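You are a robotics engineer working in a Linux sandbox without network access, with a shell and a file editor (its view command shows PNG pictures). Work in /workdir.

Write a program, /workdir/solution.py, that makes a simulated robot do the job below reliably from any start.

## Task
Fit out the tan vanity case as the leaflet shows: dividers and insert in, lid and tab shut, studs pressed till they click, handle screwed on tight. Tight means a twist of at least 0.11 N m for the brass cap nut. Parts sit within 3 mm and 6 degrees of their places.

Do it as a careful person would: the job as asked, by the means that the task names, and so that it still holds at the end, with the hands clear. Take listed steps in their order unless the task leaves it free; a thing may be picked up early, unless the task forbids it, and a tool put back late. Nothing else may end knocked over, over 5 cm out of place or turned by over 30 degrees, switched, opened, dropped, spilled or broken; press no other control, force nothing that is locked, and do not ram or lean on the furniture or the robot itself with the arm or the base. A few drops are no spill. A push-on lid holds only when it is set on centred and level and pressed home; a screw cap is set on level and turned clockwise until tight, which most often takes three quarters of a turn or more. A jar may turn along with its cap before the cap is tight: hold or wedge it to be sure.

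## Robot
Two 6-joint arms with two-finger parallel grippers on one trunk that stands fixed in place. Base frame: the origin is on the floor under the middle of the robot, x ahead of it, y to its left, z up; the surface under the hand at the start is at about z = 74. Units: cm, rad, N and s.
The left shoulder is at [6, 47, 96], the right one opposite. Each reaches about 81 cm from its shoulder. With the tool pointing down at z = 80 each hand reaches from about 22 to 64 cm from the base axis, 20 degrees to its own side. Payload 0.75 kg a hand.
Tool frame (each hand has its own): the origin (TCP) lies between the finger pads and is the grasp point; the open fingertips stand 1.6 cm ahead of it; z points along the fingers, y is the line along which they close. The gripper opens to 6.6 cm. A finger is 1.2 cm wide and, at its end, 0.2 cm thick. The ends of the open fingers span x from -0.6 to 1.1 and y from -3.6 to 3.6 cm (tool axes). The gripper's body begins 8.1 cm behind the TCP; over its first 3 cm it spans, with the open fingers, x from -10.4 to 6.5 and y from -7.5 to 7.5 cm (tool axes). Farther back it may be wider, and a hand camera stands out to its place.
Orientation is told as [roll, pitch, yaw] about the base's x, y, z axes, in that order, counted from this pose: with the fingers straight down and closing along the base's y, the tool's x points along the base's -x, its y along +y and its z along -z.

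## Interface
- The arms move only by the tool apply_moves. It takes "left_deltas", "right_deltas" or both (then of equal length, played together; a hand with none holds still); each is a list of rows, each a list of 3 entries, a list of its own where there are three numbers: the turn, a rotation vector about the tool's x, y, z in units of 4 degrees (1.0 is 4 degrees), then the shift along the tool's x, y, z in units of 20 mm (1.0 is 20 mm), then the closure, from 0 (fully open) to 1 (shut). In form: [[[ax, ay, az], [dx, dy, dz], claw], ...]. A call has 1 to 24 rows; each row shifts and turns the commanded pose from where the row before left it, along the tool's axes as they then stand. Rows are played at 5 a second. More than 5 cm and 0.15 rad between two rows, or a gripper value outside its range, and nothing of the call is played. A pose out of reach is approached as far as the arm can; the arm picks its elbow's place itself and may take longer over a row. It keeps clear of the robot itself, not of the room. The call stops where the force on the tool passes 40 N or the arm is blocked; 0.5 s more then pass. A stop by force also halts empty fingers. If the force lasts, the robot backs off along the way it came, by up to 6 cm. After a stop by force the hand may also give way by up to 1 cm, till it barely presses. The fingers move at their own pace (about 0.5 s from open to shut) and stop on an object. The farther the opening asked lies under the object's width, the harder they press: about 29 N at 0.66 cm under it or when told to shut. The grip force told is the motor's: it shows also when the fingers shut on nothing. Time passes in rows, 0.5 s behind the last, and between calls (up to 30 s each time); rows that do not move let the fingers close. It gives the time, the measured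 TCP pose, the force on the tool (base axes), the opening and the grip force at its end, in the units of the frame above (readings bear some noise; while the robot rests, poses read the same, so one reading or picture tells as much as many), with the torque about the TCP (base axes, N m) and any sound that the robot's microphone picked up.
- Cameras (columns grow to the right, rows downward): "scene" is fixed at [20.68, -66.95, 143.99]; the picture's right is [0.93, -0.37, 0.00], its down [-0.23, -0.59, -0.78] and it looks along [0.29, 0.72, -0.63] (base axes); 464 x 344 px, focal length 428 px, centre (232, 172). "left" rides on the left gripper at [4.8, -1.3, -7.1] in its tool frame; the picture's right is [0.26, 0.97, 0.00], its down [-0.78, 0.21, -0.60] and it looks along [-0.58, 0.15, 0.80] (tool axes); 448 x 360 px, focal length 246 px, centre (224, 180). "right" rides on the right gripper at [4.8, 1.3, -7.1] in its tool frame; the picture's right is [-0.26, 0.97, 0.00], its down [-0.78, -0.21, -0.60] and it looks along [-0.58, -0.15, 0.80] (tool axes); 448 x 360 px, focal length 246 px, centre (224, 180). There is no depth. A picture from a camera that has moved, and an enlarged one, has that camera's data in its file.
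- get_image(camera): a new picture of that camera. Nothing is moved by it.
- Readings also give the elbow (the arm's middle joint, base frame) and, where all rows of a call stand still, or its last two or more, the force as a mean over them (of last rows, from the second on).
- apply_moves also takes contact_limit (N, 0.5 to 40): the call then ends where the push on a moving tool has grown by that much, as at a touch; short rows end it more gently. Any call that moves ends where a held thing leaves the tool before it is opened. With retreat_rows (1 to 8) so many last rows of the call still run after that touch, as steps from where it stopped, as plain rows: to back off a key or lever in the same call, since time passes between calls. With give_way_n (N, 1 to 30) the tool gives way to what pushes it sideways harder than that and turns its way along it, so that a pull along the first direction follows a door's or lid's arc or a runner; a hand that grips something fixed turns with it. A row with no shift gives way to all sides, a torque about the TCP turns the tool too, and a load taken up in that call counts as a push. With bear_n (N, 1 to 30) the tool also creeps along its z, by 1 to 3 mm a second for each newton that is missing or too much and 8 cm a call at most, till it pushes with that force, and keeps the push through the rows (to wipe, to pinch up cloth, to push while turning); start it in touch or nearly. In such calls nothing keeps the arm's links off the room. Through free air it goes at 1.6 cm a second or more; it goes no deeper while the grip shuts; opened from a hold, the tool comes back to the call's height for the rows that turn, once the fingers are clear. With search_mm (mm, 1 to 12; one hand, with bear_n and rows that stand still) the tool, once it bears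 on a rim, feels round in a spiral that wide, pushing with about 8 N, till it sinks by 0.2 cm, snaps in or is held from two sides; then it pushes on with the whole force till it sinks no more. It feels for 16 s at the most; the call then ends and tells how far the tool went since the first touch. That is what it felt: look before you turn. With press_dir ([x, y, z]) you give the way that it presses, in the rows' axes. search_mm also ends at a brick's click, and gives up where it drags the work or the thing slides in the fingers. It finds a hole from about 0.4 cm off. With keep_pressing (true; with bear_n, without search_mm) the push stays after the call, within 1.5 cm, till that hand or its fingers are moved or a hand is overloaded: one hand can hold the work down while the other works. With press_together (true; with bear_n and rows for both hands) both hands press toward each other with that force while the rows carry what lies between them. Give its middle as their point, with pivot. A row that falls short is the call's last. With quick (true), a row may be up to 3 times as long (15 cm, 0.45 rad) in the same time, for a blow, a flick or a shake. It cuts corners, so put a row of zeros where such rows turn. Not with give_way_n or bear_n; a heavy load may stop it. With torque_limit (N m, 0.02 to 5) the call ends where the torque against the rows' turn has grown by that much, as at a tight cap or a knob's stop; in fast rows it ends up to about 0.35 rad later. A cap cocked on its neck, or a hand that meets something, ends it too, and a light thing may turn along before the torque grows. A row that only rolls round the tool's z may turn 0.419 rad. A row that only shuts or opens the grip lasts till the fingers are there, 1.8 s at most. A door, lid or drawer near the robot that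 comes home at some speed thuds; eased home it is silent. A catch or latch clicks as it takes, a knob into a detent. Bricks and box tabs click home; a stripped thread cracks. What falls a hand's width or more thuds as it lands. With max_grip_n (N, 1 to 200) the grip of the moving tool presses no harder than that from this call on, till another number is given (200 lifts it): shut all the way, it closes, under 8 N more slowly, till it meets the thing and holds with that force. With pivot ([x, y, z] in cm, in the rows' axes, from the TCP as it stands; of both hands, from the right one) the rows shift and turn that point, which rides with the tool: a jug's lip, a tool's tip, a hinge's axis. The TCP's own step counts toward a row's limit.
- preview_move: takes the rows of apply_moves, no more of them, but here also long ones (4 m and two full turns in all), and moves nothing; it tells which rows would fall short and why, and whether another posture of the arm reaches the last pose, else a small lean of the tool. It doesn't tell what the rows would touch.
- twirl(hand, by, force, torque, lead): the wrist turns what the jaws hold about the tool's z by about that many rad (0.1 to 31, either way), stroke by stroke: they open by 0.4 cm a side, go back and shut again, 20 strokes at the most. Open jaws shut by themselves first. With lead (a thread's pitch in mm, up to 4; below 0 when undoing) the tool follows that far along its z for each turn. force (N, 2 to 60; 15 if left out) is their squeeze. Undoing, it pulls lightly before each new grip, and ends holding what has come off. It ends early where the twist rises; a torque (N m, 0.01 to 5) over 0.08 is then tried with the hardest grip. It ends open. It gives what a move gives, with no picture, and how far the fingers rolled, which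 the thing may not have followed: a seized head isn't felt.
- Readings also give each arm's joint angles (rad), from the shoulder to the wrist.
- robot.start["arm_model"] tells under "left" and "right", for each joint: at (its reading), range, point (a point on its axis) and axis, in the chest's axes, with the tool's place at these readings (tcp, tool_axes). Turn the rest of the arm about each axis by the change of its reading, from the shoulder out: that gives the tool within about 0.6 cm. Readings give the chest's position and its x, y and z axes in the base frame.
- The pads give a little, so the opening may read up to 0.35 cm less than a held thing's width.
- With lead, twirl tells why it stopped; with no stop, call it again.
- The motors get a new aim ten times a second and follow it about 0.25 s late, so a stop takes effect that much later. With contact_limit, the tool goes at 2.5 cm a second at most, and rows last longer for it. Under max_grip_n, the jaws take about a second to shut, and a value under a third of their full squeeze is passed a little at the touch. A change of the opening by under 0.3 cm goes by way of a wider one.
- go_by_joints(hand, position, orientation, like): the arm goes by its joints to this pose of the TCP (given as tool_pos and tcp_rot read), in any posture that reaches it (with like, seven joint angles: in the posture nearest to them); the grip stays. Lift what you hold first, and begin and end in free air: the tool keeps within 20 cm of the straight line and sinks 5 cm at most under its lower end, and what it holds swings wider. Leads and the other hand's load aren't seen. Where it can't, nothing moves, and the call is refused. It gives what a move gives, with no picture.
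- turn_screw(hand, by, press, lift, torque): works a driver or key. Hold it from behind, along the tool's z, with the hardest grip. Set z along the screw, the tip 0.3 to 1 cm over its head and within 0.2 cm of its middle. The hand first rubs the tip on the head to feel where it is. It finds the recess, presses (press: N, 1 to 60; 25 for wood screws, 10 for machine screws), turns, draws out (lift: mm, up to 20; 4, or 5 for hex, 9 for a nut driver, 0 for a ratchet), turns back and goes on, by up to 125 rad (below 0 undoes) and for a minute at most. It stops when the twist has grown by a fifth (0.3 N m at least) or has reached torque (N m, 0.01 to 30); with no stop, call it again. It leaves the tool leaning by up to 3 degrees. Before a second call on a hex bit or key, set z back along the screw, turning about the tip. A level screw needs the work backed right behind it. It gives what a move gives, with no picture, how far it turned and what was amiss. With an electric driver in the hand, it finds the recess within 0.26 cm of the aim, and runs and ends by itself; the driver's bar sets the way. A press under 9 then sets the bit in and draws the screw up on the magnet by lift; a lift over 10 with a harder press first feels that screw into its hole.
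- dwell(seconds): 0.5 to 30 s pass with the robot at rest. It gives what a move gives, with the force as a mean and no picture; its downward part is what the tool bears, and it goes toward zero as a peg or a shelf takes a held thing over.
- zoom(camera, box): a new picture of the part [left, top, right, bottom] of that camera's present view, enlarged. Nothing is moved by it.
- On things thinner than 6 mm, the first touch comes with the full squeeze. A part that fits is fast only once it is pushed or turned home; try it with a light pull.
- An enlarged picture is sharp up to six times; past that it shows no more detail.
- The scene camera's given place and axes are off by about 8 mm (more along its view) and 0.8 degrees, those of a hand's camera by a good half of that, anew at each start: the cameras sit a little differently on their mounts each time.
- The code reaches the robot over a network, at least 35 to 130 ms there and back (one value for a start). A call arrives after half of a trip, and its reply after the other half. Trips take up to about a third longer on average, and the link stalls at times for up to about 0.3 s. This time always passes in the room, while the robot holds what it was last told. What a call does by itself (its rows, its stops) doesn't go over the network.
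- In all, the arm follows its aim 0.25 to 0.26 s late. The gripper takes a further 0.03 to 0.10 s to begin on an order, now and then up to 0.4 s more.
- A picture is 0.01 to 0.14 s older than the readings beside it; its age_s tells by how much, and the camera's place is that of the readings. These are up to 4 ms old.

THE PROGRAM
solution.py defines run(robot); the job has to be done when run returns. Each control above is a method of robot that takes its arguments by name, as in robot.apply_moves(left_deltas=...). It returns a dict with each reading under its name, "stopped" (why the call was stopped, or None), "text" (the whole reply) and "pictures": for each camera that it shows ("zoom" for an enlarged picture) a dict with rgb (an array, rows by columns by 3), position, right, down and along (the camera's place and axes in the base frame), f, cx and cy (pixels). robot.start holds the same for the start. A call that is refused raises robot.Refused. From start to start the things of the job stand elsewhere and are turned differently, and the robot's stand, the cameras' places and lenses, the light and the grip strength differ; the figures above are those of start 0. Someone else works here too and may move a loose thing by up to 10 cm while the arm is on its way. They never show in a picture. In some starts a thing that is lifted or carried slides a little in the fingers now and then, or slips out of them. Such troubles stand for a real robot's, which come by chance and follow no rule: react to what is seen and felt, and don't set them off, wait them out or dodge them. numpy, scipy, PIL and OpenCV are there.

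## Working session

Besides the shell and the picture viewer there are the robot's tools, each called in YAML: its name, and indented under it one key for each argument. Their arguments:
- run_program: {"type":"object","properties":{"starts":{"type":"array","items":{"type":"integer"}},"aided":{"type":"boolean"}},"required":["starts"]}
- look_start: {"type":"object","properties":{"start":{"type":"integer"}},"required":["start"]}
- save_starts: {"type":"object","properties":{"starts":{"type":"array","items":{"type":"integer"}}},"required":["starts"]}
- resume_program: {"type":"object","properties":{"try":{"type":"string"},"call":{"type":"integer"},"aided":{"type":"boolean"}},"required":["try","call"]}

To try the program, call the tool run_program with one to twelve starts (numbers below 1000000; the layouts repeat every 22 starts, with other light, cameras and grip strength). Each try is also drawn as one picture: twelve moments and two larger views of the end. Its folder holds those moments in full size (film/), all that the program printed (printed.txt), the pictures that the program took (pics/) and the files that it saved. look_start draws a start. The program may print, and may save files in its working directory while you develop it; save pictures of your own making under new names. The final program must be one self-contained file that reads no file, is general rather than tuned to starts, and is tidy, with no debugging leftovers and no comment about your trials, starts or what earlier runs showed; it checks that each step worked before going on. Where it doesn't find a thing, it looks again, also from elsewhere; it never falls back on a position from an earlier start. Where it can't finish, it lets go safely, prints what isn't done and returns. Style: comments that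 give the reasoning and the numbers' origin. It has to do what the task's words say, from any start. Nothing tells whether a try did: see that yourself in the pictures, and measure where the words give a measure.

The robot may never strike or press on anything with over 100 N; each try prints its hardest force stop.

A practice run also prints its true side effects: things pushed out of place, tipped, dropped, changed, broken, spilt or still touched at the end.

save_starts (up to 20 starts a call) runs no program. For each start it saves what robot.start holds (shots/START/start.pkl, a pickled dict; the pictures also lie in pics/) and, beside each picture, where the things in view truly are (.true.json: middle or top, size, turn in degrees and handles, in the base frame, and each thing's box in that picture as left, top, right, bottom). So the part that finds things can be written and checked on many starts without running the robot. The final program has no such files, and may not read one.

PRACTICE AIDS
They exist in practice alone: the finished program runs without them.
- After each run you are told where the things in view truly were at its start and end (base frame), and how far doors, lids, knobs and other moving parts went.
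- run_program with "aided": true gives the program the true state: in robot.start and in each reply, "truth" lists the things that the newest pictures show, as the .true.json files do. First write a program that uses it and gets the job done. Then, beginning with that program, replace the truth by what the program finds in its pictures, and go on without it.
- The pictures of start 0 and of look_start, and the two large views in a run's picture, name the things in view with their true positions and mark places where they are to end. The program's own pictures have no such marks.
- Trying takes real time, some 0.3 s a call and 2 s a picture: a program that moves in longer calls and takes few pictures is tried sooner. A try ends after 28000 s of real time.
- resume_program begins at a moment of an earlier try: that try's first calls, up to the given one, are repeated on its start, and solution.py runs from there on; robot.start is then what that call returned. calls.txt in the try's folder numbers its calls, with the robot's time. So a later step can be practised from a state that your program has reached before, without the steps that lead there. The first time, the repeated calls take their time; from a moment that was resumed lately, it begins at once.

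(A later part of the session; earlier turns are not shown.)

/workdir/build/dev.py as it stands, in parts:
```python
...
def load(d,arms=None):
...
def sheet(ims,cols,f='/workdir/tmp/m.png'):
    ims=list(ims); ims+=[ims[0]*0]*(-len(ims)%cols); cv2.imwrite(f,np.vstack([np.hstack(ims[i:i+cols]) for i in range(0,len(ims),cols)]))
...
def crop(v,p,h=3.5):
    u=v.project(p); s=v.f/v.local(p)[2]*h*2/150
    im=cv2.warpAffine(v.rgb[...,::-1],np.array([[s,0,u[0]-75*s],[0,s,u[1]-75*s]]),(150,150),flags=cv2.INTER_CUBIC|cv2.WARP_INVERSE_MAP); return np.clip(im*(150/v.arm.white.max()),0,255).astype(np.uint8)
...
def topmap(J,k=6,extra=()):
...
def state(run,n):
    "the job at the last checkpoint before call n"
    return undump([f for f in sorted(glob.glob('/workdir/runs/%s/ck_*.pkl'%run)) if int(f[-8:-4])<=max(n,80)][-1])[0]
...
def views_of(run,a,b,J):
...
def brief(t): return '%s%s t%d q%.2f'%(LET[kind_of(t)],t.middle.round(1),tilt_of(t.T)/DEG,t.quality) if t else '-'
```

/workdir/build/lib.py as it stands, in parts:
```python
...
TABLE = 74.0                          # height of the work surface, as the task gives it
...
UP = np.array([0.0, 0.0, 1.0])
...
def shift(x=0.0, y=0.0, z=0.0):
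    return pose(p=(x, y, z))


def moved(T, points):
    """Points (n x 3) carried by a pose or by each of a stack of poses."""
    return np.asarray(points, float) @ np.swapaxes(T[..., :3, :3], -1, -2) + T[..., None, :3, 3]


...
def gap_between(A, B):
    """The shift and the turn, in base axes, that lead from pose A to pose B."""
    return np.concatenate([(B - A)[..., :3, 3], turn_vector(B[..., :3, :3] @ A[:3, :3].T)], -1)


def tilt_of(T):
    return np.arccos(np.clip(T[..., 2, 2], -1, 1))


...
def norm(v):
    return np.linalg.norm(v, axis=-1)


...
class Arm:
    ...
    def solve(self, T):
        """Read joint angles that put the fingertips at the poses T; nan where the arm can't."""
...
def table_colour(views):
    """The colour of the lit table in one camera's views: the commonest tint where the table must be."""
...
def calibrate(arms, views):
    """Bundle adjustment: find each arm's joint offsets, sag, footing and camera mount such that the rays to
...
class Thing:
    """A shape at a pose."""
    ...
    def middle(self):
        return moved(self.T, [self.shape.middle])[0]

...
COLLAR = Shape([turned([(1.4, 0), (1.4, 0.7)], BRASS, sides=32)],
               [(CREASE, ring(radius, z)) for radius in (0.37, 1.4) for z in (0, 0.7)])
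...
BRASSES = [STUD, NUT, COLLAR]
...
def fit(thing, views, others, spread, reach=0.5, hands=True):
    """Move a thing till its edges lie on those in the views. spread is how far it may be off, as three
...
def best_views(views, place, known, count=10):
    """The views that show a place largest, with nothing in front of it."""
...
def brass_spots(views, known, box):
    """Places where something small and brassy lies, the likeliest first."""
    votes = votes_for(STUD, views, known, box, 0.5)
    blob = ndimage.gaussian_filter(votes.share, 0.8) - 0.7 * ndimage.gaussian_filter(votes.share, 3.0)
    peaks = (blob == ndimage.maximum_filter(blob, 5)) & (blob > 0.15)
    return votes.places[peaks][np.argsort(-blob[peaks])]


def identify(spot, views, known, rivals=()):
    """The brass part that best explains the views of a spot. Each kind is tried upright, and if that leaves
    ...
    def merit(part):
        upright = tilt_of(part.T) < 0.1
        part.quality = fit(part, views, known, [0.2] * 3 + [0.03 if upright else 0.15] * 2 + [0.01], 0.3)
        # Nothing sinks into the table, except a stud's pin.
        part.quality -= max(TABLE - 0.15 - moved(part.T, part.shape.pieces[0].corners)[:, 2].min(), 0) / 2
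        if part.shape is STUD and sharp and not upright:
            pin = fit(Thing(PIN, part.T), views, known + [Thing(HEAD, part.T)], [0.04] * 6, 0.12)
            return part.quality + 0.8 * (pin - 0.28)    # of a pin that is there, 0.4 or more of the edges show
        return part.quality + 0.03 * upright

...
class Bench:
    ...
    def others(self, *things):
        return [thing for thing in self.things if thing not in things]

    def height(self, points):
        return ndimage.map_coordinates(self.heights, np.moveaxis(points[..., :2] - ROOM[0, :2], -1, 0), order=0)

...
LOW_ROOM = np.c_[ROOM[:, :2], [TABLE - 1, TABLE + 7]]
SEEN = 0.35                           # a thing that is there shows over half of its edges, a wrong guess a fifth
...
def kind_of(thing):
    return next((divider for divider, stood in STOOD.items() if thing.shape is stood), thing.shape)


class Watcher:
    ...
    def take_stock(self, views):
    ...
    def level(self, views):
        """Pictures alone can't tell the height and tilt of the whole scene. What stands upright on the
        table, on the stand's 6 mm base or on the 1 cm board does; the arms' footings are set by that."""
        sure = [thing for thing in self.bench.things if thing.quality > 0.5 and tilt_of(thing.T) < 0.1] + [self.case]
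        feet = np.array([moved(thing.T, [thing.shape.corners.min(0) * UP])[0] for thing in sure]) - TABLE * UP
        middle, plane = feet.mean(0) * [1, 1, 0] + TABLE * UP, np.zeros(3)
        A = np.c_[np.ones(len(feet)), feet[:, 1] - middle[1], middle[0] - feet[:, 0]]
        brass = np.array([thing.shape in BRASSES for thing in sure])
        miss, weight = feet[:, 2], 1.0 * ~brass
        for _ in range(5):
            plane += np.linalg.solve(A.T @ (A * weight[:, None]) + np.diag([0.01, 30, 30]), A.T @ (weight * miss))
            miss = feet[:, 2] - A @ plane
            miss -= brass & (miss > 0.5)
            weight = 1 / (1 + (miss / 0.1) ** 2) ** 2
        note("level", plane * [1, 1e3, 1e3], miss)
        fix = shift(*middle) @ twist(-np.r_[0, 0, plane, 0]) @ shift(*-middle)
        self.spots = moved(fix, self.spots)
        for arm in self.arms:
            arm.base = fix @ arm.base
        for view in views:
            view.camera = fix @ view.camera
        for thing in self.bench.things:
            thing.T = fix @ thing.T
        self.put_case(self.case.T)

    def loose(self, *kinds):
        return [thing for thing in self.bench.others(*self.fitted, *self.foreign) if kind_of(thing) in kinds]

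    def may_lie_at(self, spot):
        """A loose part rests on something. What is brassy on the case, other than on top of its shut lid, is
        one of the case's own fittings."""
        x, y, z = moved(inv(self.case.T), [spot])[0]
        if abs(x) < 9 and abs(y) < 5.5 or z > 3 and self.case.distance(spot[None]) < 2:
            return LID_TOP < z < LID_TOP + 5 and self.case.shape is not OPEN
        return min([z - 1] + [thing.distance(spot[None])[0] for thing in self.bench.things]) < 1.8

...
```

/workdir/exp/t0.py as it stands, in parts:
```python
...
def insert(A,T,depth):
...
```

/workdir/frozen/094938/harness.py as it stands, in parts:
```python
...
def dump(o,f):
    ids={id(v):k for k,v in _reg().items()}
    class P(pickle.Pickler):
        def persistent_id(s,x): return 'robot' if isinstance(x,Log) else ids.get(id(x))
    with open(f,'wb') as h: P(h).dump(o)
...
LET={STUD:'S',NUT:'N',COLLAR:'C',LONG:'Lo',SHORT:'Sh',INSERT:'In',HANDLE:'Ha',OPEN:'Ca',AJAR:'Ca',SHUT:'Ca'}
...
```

```bash
cd /workdir; tools/final; cat src/00_head.py | head -60
```

```text
2372 solution.py
13
"""Fit out the vanity case: dividers, insert, lid, tab, studs, collars, handle and cap nuts.

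Units are cm, rad and N. A pose is a 4 x 4 matrix in the base frame.
"""
import itertools
from functools import partial

import cv2
import numpy as np
from scipy import linalg, ndimage
from scipy.spatial import ConvexHull
from scipy.spatial.transform import Rotation

TABLE = 74.0                          # height of the work surface, as the task gives it
DOWN = np.diag([-1.0, 1.0, -1.0])     # tool axes with the fingers straight down
UP = np.array([0.0, 0.0, 1.0])
DEG = np.pi / 180


class Setback(Exception):
    """A step did not work out; it may be tried again after a fresh look."""


# ---------------------------------------------------------------- geometry

def turn(vector):
    """Rotation matrices for any stack of rotation vectors."""
    vector = np.array(vector, float)
    return Rotation.from_rotvec(vector.reshape(-1, 3)).as_matrix().reshape(vector.shape + (3,))


def turn_vector(R):
    return Rotation.from_matrix(R.reshape(-1, 3, 3)).as_rotvec().reshape(R.shape[:-1])


def rx(angle):
    return turn(np.multiply.outer(angle, [1, 0, 0]))


def ry(angle):
    return turn(np.multiply.outer(angle, [0, 1, 0]))


def rz(angle):
    return turn(np.multiply.outer(angle, [0, 0, 1]))


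def pose(R=np.eye(3), p=(0, 0, 0)):
    T = np.zeros(np.broadcast_shapes(R.shape[:-2], np.shape(p)[:-1]) + (4, 4))
    T[..., :3, :3], T[..., :3, 3], T[..., 3, 3] = R, p, 1
    return T


def shift(x=0.0, y=0.0, z=0.0):
    return pose(p=(x, y, z))


def moved(T, points):
    """Points (n x 3) carried by a pose or by each of a stack of poses."""
    return np.asarray(points, float) @ np.swapaxes(T[..., :3, :3], -1, -2) + T[..., None, :3, 3]
```

run_program:
  starts: [56]

```text
start 56: the program ran to its end; ended at 1133 s after 679 calls; force stops 0; side effects: none; picture: runs/042_start56/film.png
truly, at the start (base frame, cm): tan vanity case middle [49.4, 14.7, 77.9], turned 94.0 degrees; long divider middle [50.1, 42.6, 76.8], turned 6.0 degrees; short divider middle [50.6, 38.2, 76.8], turned 6.0 degrees; cream jewellery insert middle [33.1, 11.5, 75.3], turned -84.0 degrees; leather handle middle [32.0, 32.7, 75.5], turned -65.0 degrees; brass handle collar middle [49.0, -7.7, 75.3], turned 51.0 degrees; brass handle collar middle [30.6, -9.4, 74.3], turned -116.0 degrees; brass cap nut middle [62.2, 9.1, 75.0], turned 176.0 degrees; brass cap nut middle [59.3, 1.4, 75.0], turned -101.0 degrees; brass corner stud middle [58.7, 4.7, 74.8], turned -8.0 degrees; brass corner stud middle [37.1, -12.4, 74.8], turned -80.0 degrees; brass corner stud middle [45.5, 27.1, 74.8], turned 44.0 degrees; brass corner stud middle [58.9, 12.0, 74.8], turned 168.0 degrees; closing tab middle [40.2, 14.1, 94.7], turned to 85.0 degrees (shut 0.0, open 100.0); vanity case lid middle [41.9, 14.2, 87.1], turned to 102.0 degrees (shut 0.0, open 102.0); divider stand middle [50.3, 40.4, 75.0], turned -84.0 degrees
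truly, at the end (base frame, cm): tan vanity case middle [34.1, 31.9, 77.9], turned 94.0 degrees; leather handle middle [57.6, 27.4, 75.5], turned 120.0 degrees; brass handle collar middle [34.5, 25.8, 83.6], turned 87.0 degrees; brass handle collar middle [30.6, -9.4, 74.3], turned -116.0 degrees; brass cap nut middle [62.2, 9.1, 75.0], turned 176.0 degrees; brass cap nut middle [59.3, 1.4, 75.0], turned -101.0 degrees; brass corner stud middle [38.6, 24.6, 83.5], turned 29.0 degrees; brass corner stud middle [29.5, 39.1, 83.5], turned 78.0 degrees; brass corner stud middle [30.5, 24.1, 83.5], turned 17.0 degrees; brass corner stud middle [37.7, 39.6, 83.5], turned -118.0 degrees; vanity case lid middle [34.1, 31.9, 82.5], turned to -0.0 degrees (shut 0.0, open 102.0); brown oil bottle middle [35.8, 53.3, 77.3], turned -90.0 degrees; trough lid middle [32.5, -40.8, 75.2], turned -90.0 degrees; white paint trough middle [33.7, -29.5, 75.5], turned -90.0 degrees; grey suede eraser middle [29.8, 56.3, 75.5], turned -94.0 degrees; white cleaner bottle middle [35.8, 59.3, 77.7], turned -90.0 degrees
truly, parts that move: closing tab turns from 0 (shut) to 100 (open) degrees: 85 at the start, 0 to 99.5 on the way, 0 at the end; vanity case lid turns from 0 (shut) to 102 (open) degrees: 102 at the start, -0 to 102 on the way, -0 at the end
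collar 2: no loose collar was found
collar 2: neither hand can take the collar
collar 2: neither hand can take the collar
collar 2: neither hand can take the collar
collar 2: neither hand can take the collar
Not done: collar 2, the handle, cap nut 1, cap nut 2
```

```bash
cd /workdir/build; ls ../runs/042_start56/; ls ../runs/042_start56/pics | wc -l; ls ../runs/042_start56/pics | head -8; head -5 ../runs/042_start56/calls.txt | cut -c1-200; cat > ../tmp/a.py <<'E'
from dev import *
fs=sorted(glob.glob('/workdir/runs/042_start56/pics/*.png'),key=lambda f:int(os.path.basename(f).split('_')[0]))
print(len(fs))
ims=[cv2.resize(cv2.imread(f),(448,360)) for f in [fs[i] for i in (14,15,16,31,32,33)]]
sheet(ims,3)
E
python - < ../tmp/a.py
```

```text
calls.txt
film
film.png
pics
printed.txt
solution.py
422
000_left.json
000_left.png
000_right.json
000_right.png
000_scene.json
000_scene.png
005_right.json
005_right.png
1 2.0 s apply_moves
2 5.4 s apply_moves
3 7.3 s apply_moves
4 7.4 s get_image
5 9.8 s apply_moves
211
```

View /workdir/tmp/m.png

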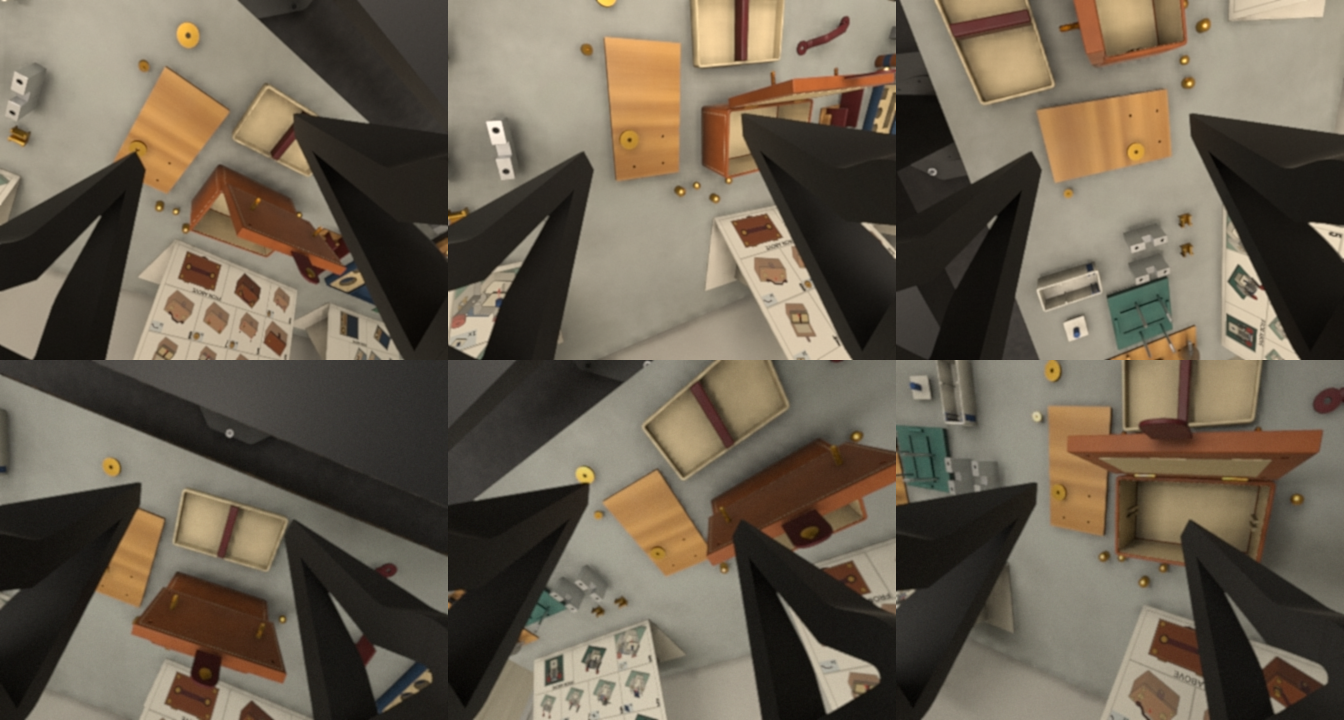

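```bash
cd /workdir/build; cat > ../tmp/a.py <<'E'
from dev import *
fs=sorted(glob.glob('/workdir/runs/042_start56/pics/*.png'),key=lambda f:int(os.path.basename(f).split('_')[0]))
def t(f):
    im=cv2.resize(cv2.imread(f),(150,120),interpolation=cv2.INTER_AREA); cv2.putText(im,os.path.basename(f)[:-4],(2,12),0,.4,(0,255,0)); return im
sheet([t(f) for f in fs[108:148]+fs[-40:]],10)
E
python - < ../tmp/a.py
```

```text
(no output)
```

View /workdir/tmp/m.png

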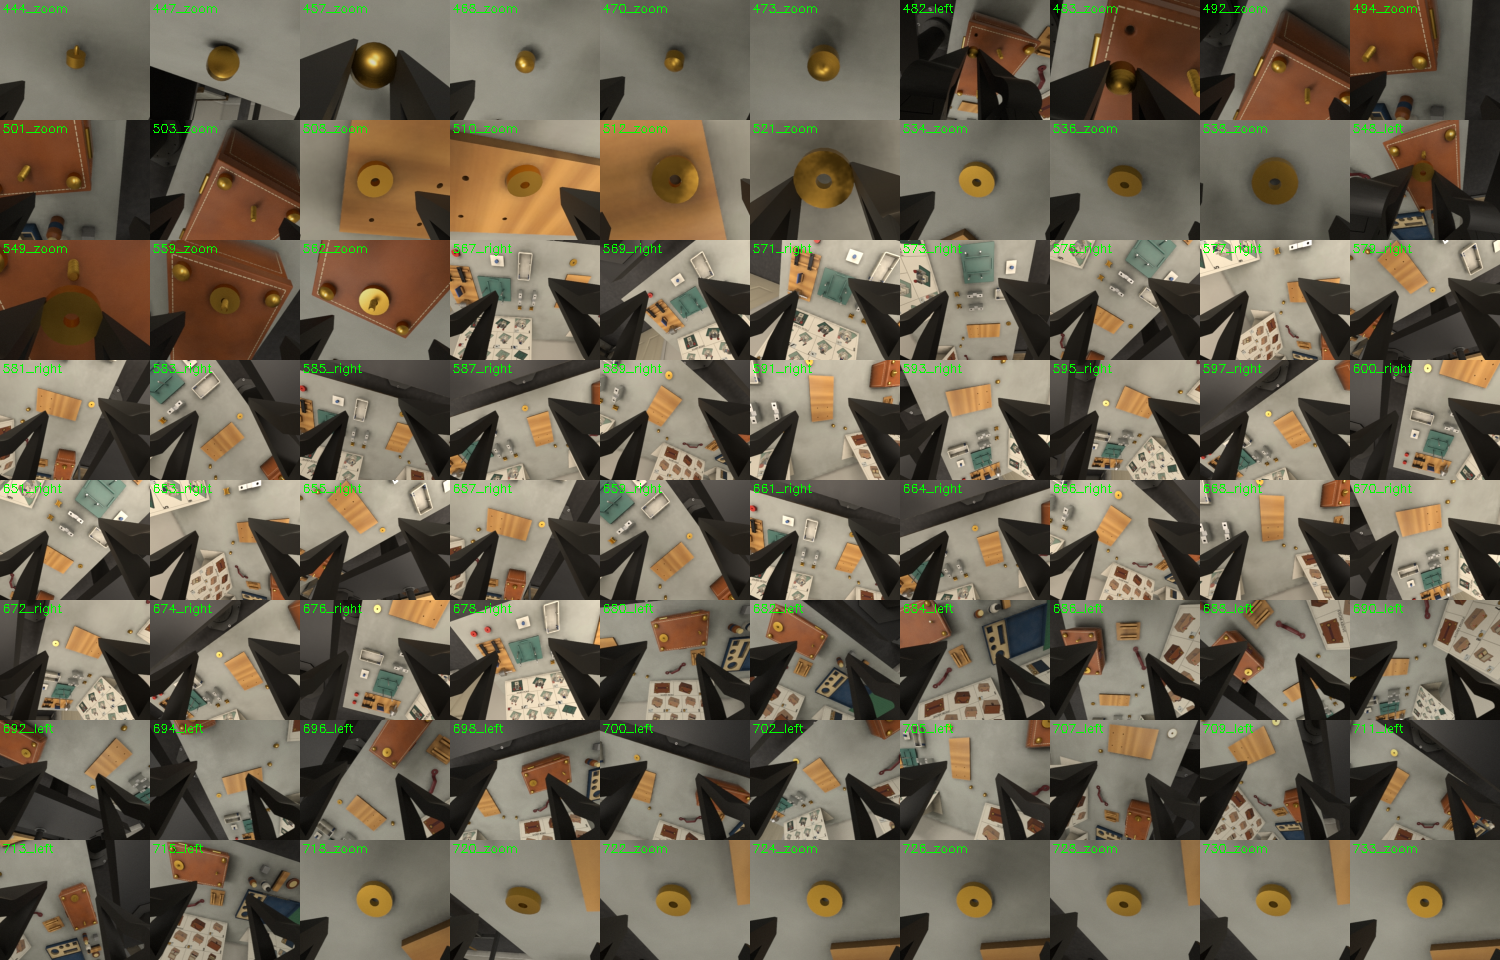

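```bash
cd /workdir; tools/dev "tries=5,go_on=False,last=0"
```

```text
/workdir/frozen/102040
```

run_program:
  starts: [56]
  aided: true

```text
start 56: the program ran to its end; ended at 105 s after 74 calls; force stops 0; side effects: none; picture: runs/043_start56/film.png
truly, at the start (base frame, cm): tan vanity case middle [49.4, 14.7, 77.9], turned 94.0 degrees; long divider middle [50.1, 42.6, 76.8], turned 6.0 degrees; short divider middle [50.6, 38.2, 76.8], turned 6.0 degrees; cream jewellery insert middle [33.1, 11.5, 75.3], turned -84.0 degrees; leather handle middle [32.0, 32.7, 75.5], turned -65.0 degrees; brass handle collar middle [49.0, -7.7, 75.3], turned 51.0 degrees; brass handle collar middle [30.6, -9.4, 74.3], turned -116.0 degrees; brass cap nut middle [62.2, 9.1, 75.0], turned 176.0 degrees; brass cap nut middle [59.3, 1.4, 75.0], turned -101.0 degrees; brass corner stud middle [58.7, 4.7, 74.8], turned -8.0 degrees; brass corner stud middle [37.1, -12.4, 74.8], turned -80.0 degrees; brass corner stud middle [45.5, 27.1, 74.8], turned 44.0 degrees; brass corner stud middle [58.9, 12.0, 74.8], turned 168.0 degrees; closing tab middle [40.2, 14.1, 94.7], turned to 85.0 degrees (shut 0.0, open 100.0); vanity case lid middle [41.9, 14.2, 87.1], turned to 102.0 degrees (shut 0.0, open 102.0); divider stand middle [50.3, 40.4, 75.0], turned -84.0 degrees
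truly, at the end (base frame, cm): tan vanity case middle [49.4, 14.7, 77.9], turned 94.0 degrees; long divider middle [50.1, 42.6, 76.8], turned 6.0 degrees; short divider middle [50.6, 38.2, 76.8], turned 6.0 degrees; cream jewellery insert middle [33.1, 11.5, 75.3], turned -84.0 degrees; leather handle middle [32.0, 32.7, 75.5], turned -65.0 degrees; brass handle collar middle [49.0, -7.7, 75.3], turned 51.0 degrees; brass handle collar middle [30.6, -9.4, 74.3], turned -116.0 degrees; brass cap nut middle [62.2, 9.1, 75.0], turned 176.0 degrees; brass cap nut middle [59.3, 1.4, 75.0], turned -101.0 degrees; brass corner stud middle [37.1, -12.4, 74.8], turned -80.0 degrees; brass corner stud middle [45.5, 27.1, 74.8], turned 44.0 degrees; closing tab middle [40.2, 14.1, 94.7], turned to 85.0 degrees (shut 0.0, open 100.0); trough lid middle [32.5, -40.8, 75.2], turned -90.0 degrees; white paint trough middle [33.7, -29.5, 75.5], turned -90.0 degrees; brown oil bottle middle [35.8, 53.3, 77.3], turned -90.0 degrees; vanity case lid middle [41.9, 14.2, 87.1], turned to 102.0 degrees (shut 0.0, open 102.0)
truly, parts that move: closing tab turns from 0 (shut) to 100 (open) degrees: 85 at the start, 85 to 85 on the way, 85 at the end; vanity case lid turns from 0 (shut) to 102 (open) degrees: 102 at the start, 102 to 102 on the way, 102 at the end
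```

```bash
cd /workdir/build; cat > ../tmp/a.py <<'E'
from dev import *
run='043_start56'
J=state(run,80); print([brief(t) for t in J.loose(*BRASSES)])
V=views_of(run,1,76,J)
p=np.array([30.6,-9.4,74.4]); print(J.bench.height(p[None]))
things=J.bench.others(*J.loose(*BRASSES))
S=brass_spots(V,things,LOW_ROOM); print(S[norm(S-p)<3],np.flatnonzero(norm(S-p)<3))
for s in S[norm(S-p)<3]: print(J.may_lie_at(s),brief(identify(s,best_views(V,s,things),things)))
print(J.spots[norm((J.spots-p)[:,:2])<5])
cv2.imwrite('/workdir/tmp/m.png',topmap(J))
E
python - < ../tmp/a.py
```

```text
['C[49.6 -7.4 75.1] t2 q0.41', 'N[62.8  9.5 75.2] t3 q0.72', 'N[59.9  1.7 75. ] t3 q0.69', 'S[ 37.7 -12.1  74. ] t2 q0.56', 'S[46.  27.5 75. ] t2 q0.48', 'S[59.4 12.4 75. ] t0 q0.42', 'S[59.3  5.1 74.8] t2 q0.57']
[0.]
[[31.5 -9.  74. ]] [5]
True C[31.2 -9.2 73.9] t0 q0.30
[[31.2  -9.18 74.23]
 [31.18 -9.18 74.22]
 [31.18 -9.18 74.22]
 [31.19 -9.17 74.27]]
```

View /workdir/tmp/m.png

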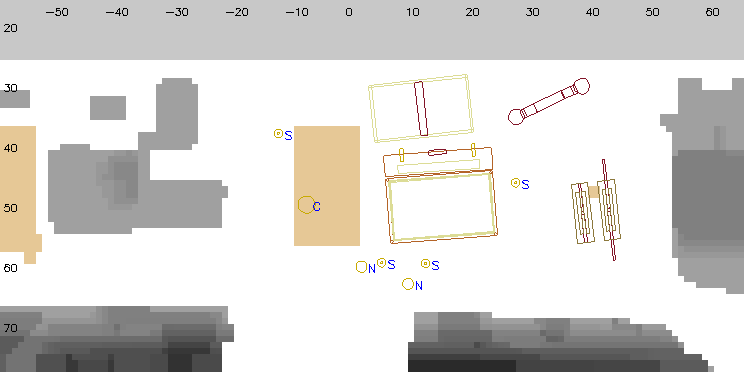

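```bash
cd /workdir; cat runs/043_start56/out.txt | cut -c1-250; cat src/30_calib.py; grep -h " level " runs/03[37]*/out.txt | cut -c1-200
```

```text
#74 105s calibration 682 0.30 [-16.16 1.71 -0.66 27.75 -12.84 50.7 374.5 -259.03 -942.88 -0.43 -1.06 -4.06 -0.16 240.3 93.99 -1.75 1.61 0.06 -1.92 2.13 1.99 -7.72 8.07 -10.58 46.42 -32.5 -31.43 321.41 -66.41 -483.31 -7.82 4.24 0.71 -8.38 -241.58 -87.
#74 105s level [-0.14 -12.36 10.14] [0 -0 -0]
#74 105s level [-0.01 0.52 0.51] [0 -0.01 0.16 0 -0.81 -0.03 0.01]
#74 105s ===== end cpu 43
#74 105s end cpu 43


# ---------------------------------------------------------------- calibration

def feature_tracks(views):
    """Spots of the room that three or more views show: a list of (view, pixel) sightings for each."""
    sift = cv2.SIFT_create(nfeatures=700, contrastThreshold=0.02, enable_precise_upscale=True)
    pixels, looks = [], []
    for view in views:
        # What is dark in nearly all pictures of a camera are its own fingers.
        own = [other.rgb.max(2) < 0.6 * other.arm.white.max() for other in views if other.arm is view.arm]
        free = ~ndimage.binary_dilation(np.mean(own, 0) > 0.85, iterations=6)
        spots, look = sift.detectAndCompute(cv2.cvtColor(view.rgb, cv2.COLOR_RGB2GRAY), free.astype(np.uint8))
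        pixels.append(np.reshape([spot.pt for spot in spots], (-1, 2)))
        looks.append(np.sqrt(look / look.sum(1, keepdims=True)) if len(spots) > 12 else None)
    parent = {}

    def root(sighting):
        while parent.setdefault(sighting, sighting) != sighting:
            sighting = parent[sighting]
        return sighting

    for i, j in itertools.combinations([k for k, look in enumerate(looks) if look is not None], 2):
        a, b = views[i], views[j]
        unlike = 1 - looks[i] @ looks[j].T
        best, two = unlike.argmin(1), np.partition(unlike, 1, axis=1)
        m = np.flatnonzero((two[:, 0] < 0.64 * two[:, 1]) & (unlike.argmin(0)[best] == np.arange(len(best))))
        # The two rays must nearly meet: within the 6 or 7 degrees that a camera may be off.
        skew = np.cross(a.rays(pixels[i][m]), b.rays(pixels[j][best[m]])) @ unit((b.camera - a.camera)[:3, 3])
        m = m[abs(skew) < 0.15]
        if len(m) < 12:
            continue
        _, agree = cv2.findEssentialMat((pixels[i][m] - a.centre) / a.f, (pixels[j][best[m]] - b.centre) / b.f,
                                        np.eye(3), cv2.RANSAC, 0.99, 1 / a.f, 150)
        if agree is not None and agree.sum() > 10:
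            for k in m[agree[:, 0] > 0]:
                parent[root((i, k))] = root((j, best[k]))
    tracks = {}
    for i, k in list(parent):
        tracks.setdefault(root((i, k)), []).append((i, pixels[i][k]))
    return [track for track in tracks.values() if len({i for i, _ in track}) == len(track) > 2]


def sums(index, values, count):
    total = np.zeros((count,) + values.shape[1:])
    np.add.at(total, index, values)
    return total


def calibrate(arms, views):
    """Bundle adjustment: find each arm's joint offsets, sag, footing and camera mount such that the rays to
    each tracked spot meet. Sets them, corrects the views, and returns the spots that are well fixed."""
    tracks = feature_tracks(views)
    if len(tracks) < 60:
        raise Setback("the pictures have too little in common to calibrate the arms")
    seen_in = np.array([i for track in tracks for i, _ in track])
    spot = np.array([k for k, track in enumerate(tracks) for _ in track])
    slopes = np.array([(pixel - views[i].centre) / views[i].f for track in tracks for i, pixel in track])
    # How far off each number may be: joints by degrees and the camera by 5 mm and half a degree, as the
    # task says; the footing and the sag take up what is left. Each single view may be off a little too.
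    spread = np.r_[[0.05] * 6, [0.3] * 3, [0.008] * 3, [0.3] * 3, [0.003] * 3, [0.01] * 3]
    spread = np.r_[np.tile(spread, len(arms)), np.tile([0.03] * 3 + [1e-3] * 3, len(views))]
    own = [[i for i, view in enumerate(views) if view.arm is arm] for arm in arms]
    joints = np.array([view.q for view in views])

    def cameras(x):
        C = twist(x[21 * len(arms):].reshape(-1, 6))
        for arm, index, y in zip(arms, own, x[:21 * len(arms)].reshape(-1, 21)):
            arm.offset, arm.mount, arm.sag = y[:6], arm.told_mount @ twist(y[6:12]), y[18:]
            arm.base = shift(*arm.shoulder) @ twist(y[12:18]) @ shift(*-arm.shoulder)
            C[index] = arm.tcp(joints[index]) @ arm.mount @ C[index]
        return C

    x, f = np.zeros(len(spread)), views[0].f
    C = cameras(x)[seen_in]
    rays = unit(np.einsum("nij,nj->ni", C[:, :3, :3], np.c_[slopes, np.ones(len(spot))]))
    across = np.eye(3) - rays[:, :, None] * rays[:, None]
    X = np.linalg.solve(sums(spot, across, len(tracks)) + 1e-9 * np.eye(3),
                        sums(spot, across @ C[:, :3, 3:], len(tracks)))[..., 0]
    for slack in (20, 20, 10, 5, 3, 2, 1, 1, 0.7, 0.7, 0.7):              # pixels that a sighting may be off
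        D = inv(cameras(x)) @ np.array([cameras(x + step) for step in 1e-5 * np.eye(len(x))[:21 * len(arms)]])
        G = np.concatenate([D[..., :3, 3], turn_vector(D[..., :3, :3])], -1).reshape(len(D), -1).T / 1e-5
        G = np.c_[G, np.eye(len(G))]                                      # the views' motion for each number
        C = cameras(x)[seen_in]
        Y = np.einsum("nji,nj->ni", C[:, :3, :3], X[spot] - C[:, :3, 3])
        ahead, depth = Y[:, 2] > 5, np.maximum(Y[:, 2:], 5)
        miss = f * (Y[:, :2] / depth - slopes)
        weight = np.sqrt(ahead / (1 + (norm(miss) / slack) ** 2))[:, None, None] / max(slack / 2, 0.4)
        lens = weight * f / depth[..., None] * (np.eye(3)[:2] - (Y[:, :2] / depth)[..., None] * UP)
        by_spot = lens @ np.swapaxes(C[:, :3, :3], 1, 2)
        by_view = np.concatenate([-lens, np.cross(lens, Y[:, None])], 2)
        spot_t, view_t, error = np.swapaxes(by_spot, 1, 2), np.swapaxes(by_view, 1, 2), weight * miss[..., None]
        # The spots are eliminated from the normal equations (Schur's complement).
        loose = inv(sums(spot, spot_t @ by_spot, len(X)) + 1e-3 * np.eye(3))
        W = np.zeros((len(X), len(views), 6, 3))
        W[spot, seen_in] = view_t @ by_spot
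        W = W.reshape(len(X), -1, 3)
        pull = sums(spot, spot_t @ error, len(X))
        S = linalg.block_diag(*sums(seen_in, view_t @ by_view, len(views))) - np.tensordot(W @ loose, W, [(0, 2)] * 2)
        g = sums(seen_in, view_t @ error, len(views)).ravel() - (W @ loose @ pull).sum(0)[:, 0]
        step = -np.linalg.solve(G.T @ S @ G + np.diag(spread ** -2), G.T @ g + x / spread ** 2)
        X, x = X - (loose @ (pull + (G @ step @ W)[..., None]))[..., 0], x + step
    for view, camera in zip(views, cameras(x)):
        view.camera = camera
    note("calibration", len(X), np.median(norm(miss)), x[:42].reshape(2, 21) * 1e3, x[42:].reshape(-1, 6).std(0) * 1e3, np.bincount(seen_in))
    if np.median(norm(miss)) > 1:
        raise Setback("the pictures don't agree on a calibration")
    return X[(sums(spot, 1.0 * (norm(miss) < 1), len(X)) > 2) & (np.trace(loose, axis1=1, axis2=2) < 0.5 ** 2)]
#74 98s level [-0.19 -0.43 4.89] [-0.01 0.04 -0.03 0.03 -0.01]
#74 98s level [0.01 -0.16 -3.03] [-0.03 0.07 0.01 0.01 -0.02 0.03 -0 0.05 -0.03 -0.36 -0.01 -0 -0.03]
#74 101s level [-0.01 0.5 2.99] [-0.01 0.01 0.07 -0.02 -0.01]
#74 101s level [0.05 -1.59 -1.01] [-0.05 -0 0.05 -0.01 -0.05 0.02 0.07 0.02 -0.01 0.03 -0.02 0.02 -0.05]
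#74 105s level [-0.06 -0.32 -4.16] [0 -0 0 0]
#74 105s level [0.08 -3.91 1.44] [-0.05 -0.07 0.02 -0.03 0.04 0.03 0.11 -0.34 0.03 0.02 0.05 -0.05]
#74 101s level [0.12 0.39 -0.8] [-0 -0.01 0.03 -0.04 0.02 -0]
#74 101s level [0.01 -0.31 0.47] [-0.01 -0.02 0.03 -0.04 0.02 -0.04 0.03 -0 0.09 0.02 -0.01 -0.01 -0.01]
#74 100s level [-0.01 0.19 2.45] [-0.01 0 0.04 -0.04 0.01 -0.01]
#74 100s level [0.01 -0.12 -2.29] [-0.02 0.03 0.03 -0.05 0 -0.02 0.06 -0 0.06 -0.04 0.03 0 -0.04 -0.02]
#74 101s level [-0.09 -3.76 6.76] [-0 -0 0 -0.01 0.02 -0]
#74 101s level [-0.02 1.15 -1.82] [-0.01 0.03 0.02 -0.03 0.01 0.01 0.01 0.02 -0.03 0.01 0.01 -0.03 -0.02 -0.01]
#74 101s level [0.16 1.52 -0.97] [-0.01 0.02 0.02 -0.21 -0.01 -0.01]
#74 101s level [0 -0.46 -1.89] [-0.03 0.04 0.01 -0.19 0.01 -0.08 0.15 -0.02 0.04 -0.02 0.03 -0.03]
#74 100s level [0.03 0.68 1.78] [-0.01 0.04 -0.01 -0.01 -0.01]
#74 100s level [0.05 -2.39 -0.09] [-0.04 0.03 0.01 -0 -0.02 0.02 0.08 -0.02 0 -0.02 0.01 0.02 -0.04]
#74 100s level [-0.02 -4.27 -2.53] [-0.01 0.02 0.03 -0.02 -0.01]
#74 100s level [0.01 -0.81 0.69] [-0.02 0.01 0.04 -0.01 0.06 -0.03 0.01 0.07 -0.04 -0.02 0.02 -0.02 -0.02]
#74 99s level [0.07 -1.85 -3.47] [-0.02 -0.01 0.02 -0.01 0.06 -0.02]
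#74 99s level [0.03 0.6 2.61] [-0.01 -0.05 0.05 -0.05 0.02 -0.03 0.07 0.01 -0.02 0.03 -0.01 0.03 -0.01]
#74 105s level [-0.24 0.6 5.3] [0.02 -0.05 0.03 -0.04 0 0.02]
#74 105s level [0.06 -3.87 -2.89] [-0.02 -0.06 0.1 -0.01 0.01 0.04 0.04 0.02 0.04 -0.04 -0.01 -0.03 -0.02]
#74 100s level [0.21 -0.3 -4.81] [-0.01 0.02 0.03 -0.03 -0.01]
#74 100s level [-0.03 2.22 -2.09] [0 0.07 -0.01 -0.04 -0.03 -0.02 0.08 0 -0.06 0.02 0.01 0]
#74 108s level [0.25 -4.81 2.35] [0 -0.01 0.01 -0.03 0.12 0]
#74 108s level [-0.05 4.51 -5.94] [-0.04 0.09 0 -0.16 0.02 0.02 -0.06 -0.02 0.02 -0.03 0.04 0.01 -0.04]
#74 103s level [0.01 -3.58 1.56] [-0.02 0.04 0.06 -0.03 -0.02]
#74 103s level [-0.05 1.72 -4.1] [-0.04 0.09 0.02 0.01 0.02 0.09 -0.03 -0.06 -0.02 -0.06 0.03 -0.01 -0.04]
#74 104s level [-0.05 -5.89 -1.22] [-0.02 0.03 -0.02 0.01 0.02 -0.02]
#74 104s level [-0 0.41 -1.55] [-0.02 0.05 -0.01 -0.01 0.01 -0.03 0.04 0.05 -0.07 -0.06 0.04 -0.02 0.02 -0.02]
#74 100s level [-0.43 -8.67 3.24] [0 -0 0 0.01 -0.01 0]
#74 100s level [-0.05 2.44 0.55] [0.02 0.03 -0.01 -0.02 -0.03 0.05 -0.03 -0.01 0.03 -0.03 0.03 -0.02 -0.02 0.02]
#74 103s level [-0.12 -1.87 11.21] [0.01 -0.02 0.02 -0.02 0.01]
#74 103s level [0 0.4 -1.42] [-0.02 -0.01 0.02 -0.05 0.01 0.08 -0.02 0.06 -0.11 0.04 -0.03 0.09 -0.02]
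#74 102s level [0.02 -3.92 -1.15] [-0 -0 -0 -0.03 0.03 -0]
#74 102s level [-0.01 0.07 -0.73] [-0.01 0.01 0.01 -0.03 0.03 0.02 0.07 -0.02 0.01 -0.02 -0.01 -0.02 -0.01]
#74 102s level [0.33 -2.97 -3.04] [-0 0 -0 0.01 -0.01 -0]
#74 102s level [0.02 -0.22 -5.2] [-0.01 0.06 0.03 -0.01 -0.01 0.08 0.01 -0.01 -0.04 -0.09 0.02 -0.01 -0 -0.01]
#74 105s level [-0.14 0.12 3.4] [-0 -0 0 -0.04 0.05 -0]
#74 105s level [0.02 -0.89 -5.59] [-0.05 0.05 0.01 -0.06 0.03 0 0.08 0.03 -0 -0.04 0.02 -0.06 0.04 -0.05]
#74 100s level [0.11 3.59 0.72] [0.01 -0.01 0.01 -0 -0.01 0.01]
#74 100s level [0.01 -0.29 0.64] [0 -0.03 0 0 -0.01 0.01 0.03 -0.03 0.03 -0.01 0.01 -0.02 0.02 0]
#74 107s level [-0.2 -1.4 12.07] [0 -0.01 0.01 -0.03 0.03 0]
#74 107s level [0.06 -2.37 -4.31] [-0.05 -0 0.02 -0 0.06 0 -0.07 0.04 -0.01 0.03 0.04 0.48 -0.37 0.05 -0.05]
```

```bash
cd /workdir/build; cat > ../tmp/a.py <<'E'
from dev import *
run='043_start56'
J=state(run,80); V=views_of(run,1,76,J)
things=J.bench.others(*J.loose(*BRASSES))
P=J.loose(*BRASSES)+[Thing(COLLAR,shift(31.2,-9.2,73.9))]
ims=[]
for p in P:
    o=brief(p)
    for a in J.arms:
        W=best_views([v for v in V if v.arm is a],p.middle,things)
        t=Thing(p.shape,shift(*p.T[:2,3],74+(p.T[2,3]>74.6))); t.quality=fit(t,W,things,[.4]*3+[.02]*3,.6) if W else 0; o+='  | %d %s'%(len(W),brief(t))
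    print(o)
for p in (P[3],P[-1]):
    W=best_views(V,p.middle,things); ims+=[crop(v,p.middle,2.5) for v in W]; print([v.arm.name[0] for v in W])
sheet(ims,10)
for a in J.arms: print(a.offset*57.3,a.sag*57.3,gap_between(np.eye(4),a.base)*[1,1,1,57,57,57],gap_between(a.told_mount,a.mount)*[1,1,1,57,57,57])
E
python - < ../tmp/a.py
```

```text
C[49.6 -7.4 75.1] t2 q0.41  | 9 C[49.7 -7.4 75.1] t0 q0.43  | 10 C[49.6 -7.4 75.1] t1 q0.44
N[62.8  9.5 75.2] t3 q0.72  | 6 N[62.9  9.5 75.1] t0 q0.56  | 10 N[62.8  9.5 75.1] t1 q0.69
N[59.9  1.7 75. ] t3 q0.69  | 10 N[60.   1.7 75. ] t1 q0.56  | 10 N[59.9  1.8 75. ] t1 q0.74
S[ 37.7 -12.1  74. ] t2 q0.56  | 6 S[ 37.8 -12.1  73.9] t0 q0.34  | 10 S[ 37.7 -12.1  74. ] t0 q0.62
S[46.  27.5 75. ] t2 q0.48  | 10 S[46.  27.5 75. ] t0 q0.47  | 1 S[46.2 27.3 74.8] t0 q0.41
S[59.4 12.4 75. ] t0 q0.42  | 4 S[59.5 12.4 74.8] t0 q0.42  | 4 S[59.5 12.6 74.7] t0 q0.45
S[59.3  5.1 74.8] t2 q0.57  | 6 S[59.4  5.1 74.8] t0 q0.45  | 10 S[59.3  5.1 74.8] t0 q0.56
C[31.2 -9.2 74.2] t0 q0.00  | 8 C[31.2 -9.2 73.8] t2 q0.49  | 10 C[31.2 -9.2 73.9] t1 q0.51
['r', 'l', 'r', 'r', 'r', 'r', 'r', 'r', 'l', 'r']
['l', 'r', 'r', 'r', 'l', 'r', 'r', 'l', 'r', 'l']
[-0.93  0.1  -0.04  1.59 -0.74  2.91] [-0.11  0.12  0.11] [ 0.64  0.95 -0.31  0.58 -0.52  0.  ] [ 0.84  0.16 -0.6   0.17 -0.07 -0.15]
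[-0.44  0.46 -0.61  2.66 -1.86 -1.8 ] [-0.09  0.    0.04] [ 0.94  0.73 -0.55  0.73 -0.7  -0.  ] [ 0.25  0.4  -0.35 -0.1  -0.49 -0.11]
```

View /workdir/tmp/m.png

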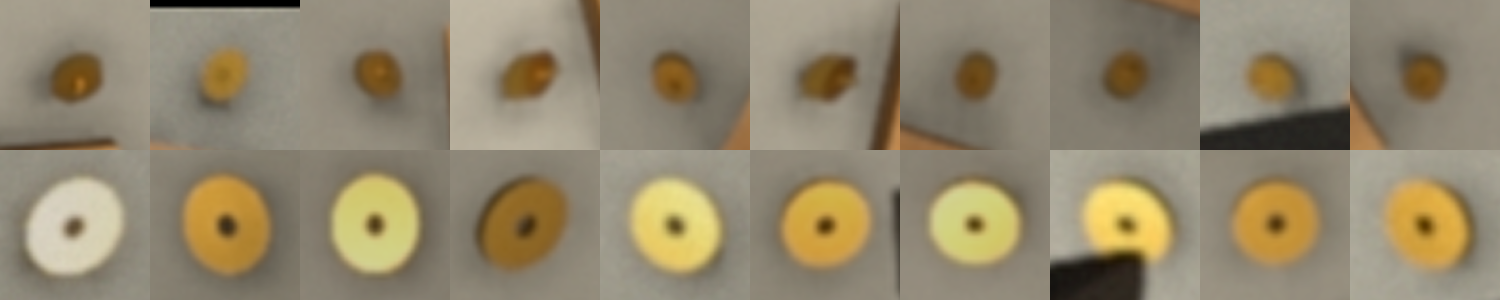

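```bash
cd /workdir; cat > tmp/e.py <<'E'
import sys; sys.path.insert(0,'/workdir/tools'); from ed import *
sub('''        sure = [thing for thing in self.bench.things if thing.quality > 0.5 and tilt_of(thing.T) < 0.1] + [self.case]
''','''        sure = [thing for thing in self.bench.things if thing.quality > SEEN and tilt_of(thing.T) < 0.1] + [self.case]
''')
sub('''        brass = np.array([thing.shape in BRASSES for thing in sure])
        miss, weight = feet[:, 2], 1.0 * ~brass
        for _ in range(5):
            plane += np.linalg.solve(A.T @ (A * weight[:, None]) + np.diag([0.01, 30, 30]), A.T @ (weight * miss))
            miss = feet[:, 2] - A @ plane
            miss -= brass & (miss > 0.5)
            weight = 1 / (1 + (miss / 0.1) ** 2) ** 2
''','''        brass, quality = np.transpose([(thing.shape in BRASSES, thing.quality) for thing in sure])
        # A foot is found to half a mm, and the calibration leaves the scene tilted by about 4 mrad.
        miss, weight, firmness = feet[:, 2], 1 - brass, np.diag([0.01, 150, 150])
        for leeway in np.geomspace(0.5, 0.1, 8):
            plane += np.linalg.solve(A.T @ (A * weight[:, None]) + firmness, A.T @ (weight * miss) - firmness @ plane)
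            miss = feet[:, 2] - A @ plane
            miss -= brass * (miss > 0.5)
            weight = (quality / 0.6 / (1 + (miss / leeway) ** 2)) ** 2
''')
sub('''        # Nothing sinks into the table, except a stud's pin.
        part.quality -= max(TABLE - 0.15 - moved(part.T, part.shape.pieces[0].corners)[:, 2].min(), 0) / 2
''','''        # Nothing sinks into the table by more than the pictures may err, except a stud's pin.
        sunk = TABLE - moved(part.T, part.shape.pieces[0].corners)[:, 2].min()
        part.quality -= max(sunk - (0.15 if sharp else 0.4), 0) / 2
''')
E
python tmp/e.py; tools/mk; cd build; cat > ../tmp/reg.py <<'E'
from dev import *
runs=['043_start56']+['033_start%d'%s for s in range(12,22)]+['037_start%d'%s for s in range(44,56)]
for run in runs[int(os.environ.get('K',0))::2]:
    f='/workdir/tmp/cal_%s.pkl'%run
    J=state(run,80)
    if os.path.exists(f): arms,V,X=pickle.load(open(f,'rb'))
    else:
        arms,V,log=load(run); V=V[:36]
        for A in arms: A.white=table_colour([v for v in V if v.arm is A])
        X=calibrate(arms,V); pickle.dump((arms,V,X),open(f,'wb'))
    J.arms=J.left,J.right=arms; J.spots=X; N=[]; lib.note=lambda *a:N.append(a)
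    J.take_stock(V); lib.note=lambda *a:None
    o=' '.join('%s%+.2f'%(LET[kind_of(t)],moved(t.T,[t.shape.corners.min(0)*UP])[0,2]-74) for t in J.bench.things if tilt_of(t.T)<.1 and t.middle[1]>-20)
    print(run,N[-2][1]+N[-1][1],o,flush=True)
E
export OMP_NUM_THREADS=1 OPENBLAS_NUM_THREADS=1; K=0 timeout 570 python - < ../tmp/reg.py & K=1 timeout 570 python - < ../tmp/reg.py; wait
```

```text
033_start12 [-0.2  -0.89  1.82] Ca-0.03 In+0.07 Ha+0.01 Lo-0.06 Sh+0.02 N+0.02 C+0.97 N+0.03 C-0.03 S-0.03 S-0.37 S-0.01 S-0.01
043_start56 [-0.24 -1.52 -1.22] Ca-0.01 In+0.22 Ha-0.00 Lo-0.15 Sh-0.03 C+0.93 N+0.04 N+0.01 C-0.02 S-0.40 S+0.04 S+0.03 S-0.06
033_start14 [ 0.01 -5.   -1.68] Ca-0.05 In-0.09 Ha+0.02 Lo-0.02 Sh-0.07 C+0.04 C-0.05 N+0.03 N+0.08 S-0.37 S-0.02 S+0.00 S+0.02
033_start13 [ 0.03 -1.14  1.47] Ca-0.06 In+0.00 Ha+0.04 Lo-0.01 Sh-0.04 N+0.06 S-0.01 C+0.03 S-0.02 S+0.01
033_start16 [-0.    0.47  0.06] Ca-0.02 In+0.03 Ha+0.01 Lo-0.07 Sh-0.01 C-0.02 N+0.06 S+0.03 S-0.03 S+0.00
033_start15 [ 0.13  0.18 -0.43] Ca-0.01 In-0.02 Ha+0.02 Lo-0.05 Sh+0.01 C+0.96 N+0.02 C+0.99 N+1.09 S-0.07 S+0.02 S-0.02 S-0.01
033_start18 [ 0.16  0.93 -2.66] Ca-0.03 In+0.03 Ha+0.01 Lo-0.19 Sh+0.01 C-0.09 N+0.15 C-0.03 S+0.03 S-0.03 S+0.03
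033_start17 [-0.1  -2.54  4.88] Ca-0.01 In+0.03 Ha+0.02 Lo-0.03 Sh+0.00 C+0.01 N+0.01 N+0.01 C+0.97 S-0.03 S-0.02
033_start20 [ 0.   -5.16 -1.79] Ca-0.02 In+0.01 Ha+0.04 Lo-0.01 Sh-0.05 C+0.01 N+0.07 S-0.04 S-0.02 S-0.02
033_start19 [ 0.08 -1.86  1.08] Ca-0.05 In-0.16 Ha+0.03 Lo+0.01 Sh-0.00 N+0.03 N+1.06 C-0.03 S-0.03 S+0.01 S+0.01
037_start44 [-0.16 -2.84  2.93] Ca-0.03 In-0.07 Ha+0.08 Lo-0.03 Sh-0.00 C+1.04 C+0.00 S+0.05 S-0.04
033_start21 [ 0.09 -1.05 -1.11] Ca-0.03 In-0.06 Ha+0.04 Lo-0.07 Sh+0.00 C-0.03 N+0.07 C-0.00 S-0.02 S+0.02 S-0.01 S+0.02
037_start46 [ 0.23 -0.2  -3.94] Ca-0.04 In+0.09 Ha+0.00 Lo-0.16 Sh+0.02 N+0.03 C-0.05 C-0.01 N+0.01 S-0.02 S+0.03 S+0.01
037_start45 [ 0.19  2.48 -6.45] Ca-0.00 In+0.06 Ha-0.02 Lo-0.05 Sh-0.00 C-0.01 C-0.01 N+0.08 S+0.00 S-0.06 S+0.03 S+0.02
037_start48 [-0.03 -5.48 -2.92] Ca-0.02 In+0.05 Ha-0.01 Lo-0.01 Sh+0.00 C-0.04 N+0.04 N+0.05 S+0.03 S-0.06 S+0.01 S-0.02
037_start47 [ 0.01 -1.68 -2.75] Ca-0.05 In+0.09 Ha+0.01 Lo+0.00 Sh+0.05 N+0.09 C+0.97 S-0.02 S-0.07 S+0.02 S-0.01
037_start50 [-0.07 -1.23  7.76] Ca-0.06 In-0.00 Ha+0.02 Lo-0.10 Sh-0.02 N+0.01 N+1.07 C-0.01 C+0.05 S-0.09 S+0.04 S-0.02 S+0.04
037_start49 [-0.46 -5.96  3.64] Ca+0.02 In+0.03 Ha-0.01 Lo-0.03 Sh-0.04 C+0.05 C+1.00 N+1.04 S-0.02 S+0.04 S-0.02 S-0.02
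037_start52 [ 0.37 -3.12 -7.87] Ca-0.02 In+0.05 Ha+0.02 Lo-0.02 Sh-0.02 N+0.07 N+1.01 C-0.02 S-0.10 S+0.02 S-0.01
037_start51 [ 0.03 -3.78 -2.15] Ca-0.01 In+0.01 Ha+0.00 Lo-0.04 Sh+0.02 N+0.02 N+0.07 C-0.03 S+0.00 S-0.02 S-0.01 S-0.03
037_start54 [0.12 3.29 1.37] Ca-0.00 In-0.03 Ha-0.00 Lo+0.00 Sh-0.01 N+0.01 N+0.03 C-0.03 C+0.03 S-0.01 S+0.01 S-0.02 S+0.01
037_start53 [-0.12 -0.84 -2.01] Ca-0.06 In+0.04 Ha+0.00 Lo-0.06 Sh+0.03 C+0.00 N-0.31 N+0.07 N+0.03 C-0.01 S-0.05 S+0.01 S-0.07 S+0.04
037_start55 [-0.16 -3.97  6.88] Ca-0.07 In-0.01 Ha+0.02 Lo-0.00 Sh+0.05 C-0.09 N+0.00 N+1.02 S-0.02 S+0.00 C+0.04 S-0.39 N+0.49 S+0.01
```

```bash
cd /workdir; rm tmp/cal_*; tools/fk 56 55 | tail; tools/dev "tries=5,go_on=False"
```

```text
043_start56  | 0 s, cpu 0
collar 2: the fingers shut to 1.66 cm, not on the collar
collar 2: the fingers shut to 1.66 cm, not on the collar
037_start55 divi 2 divi 2 inse 0 lid tab stud 0 stud 1 stud 1 stud 2 coll 1 coll 1 2 hand 0 cap  0 cap  2 | 827 s, cpu 10
/workdir/frozen/103333
```

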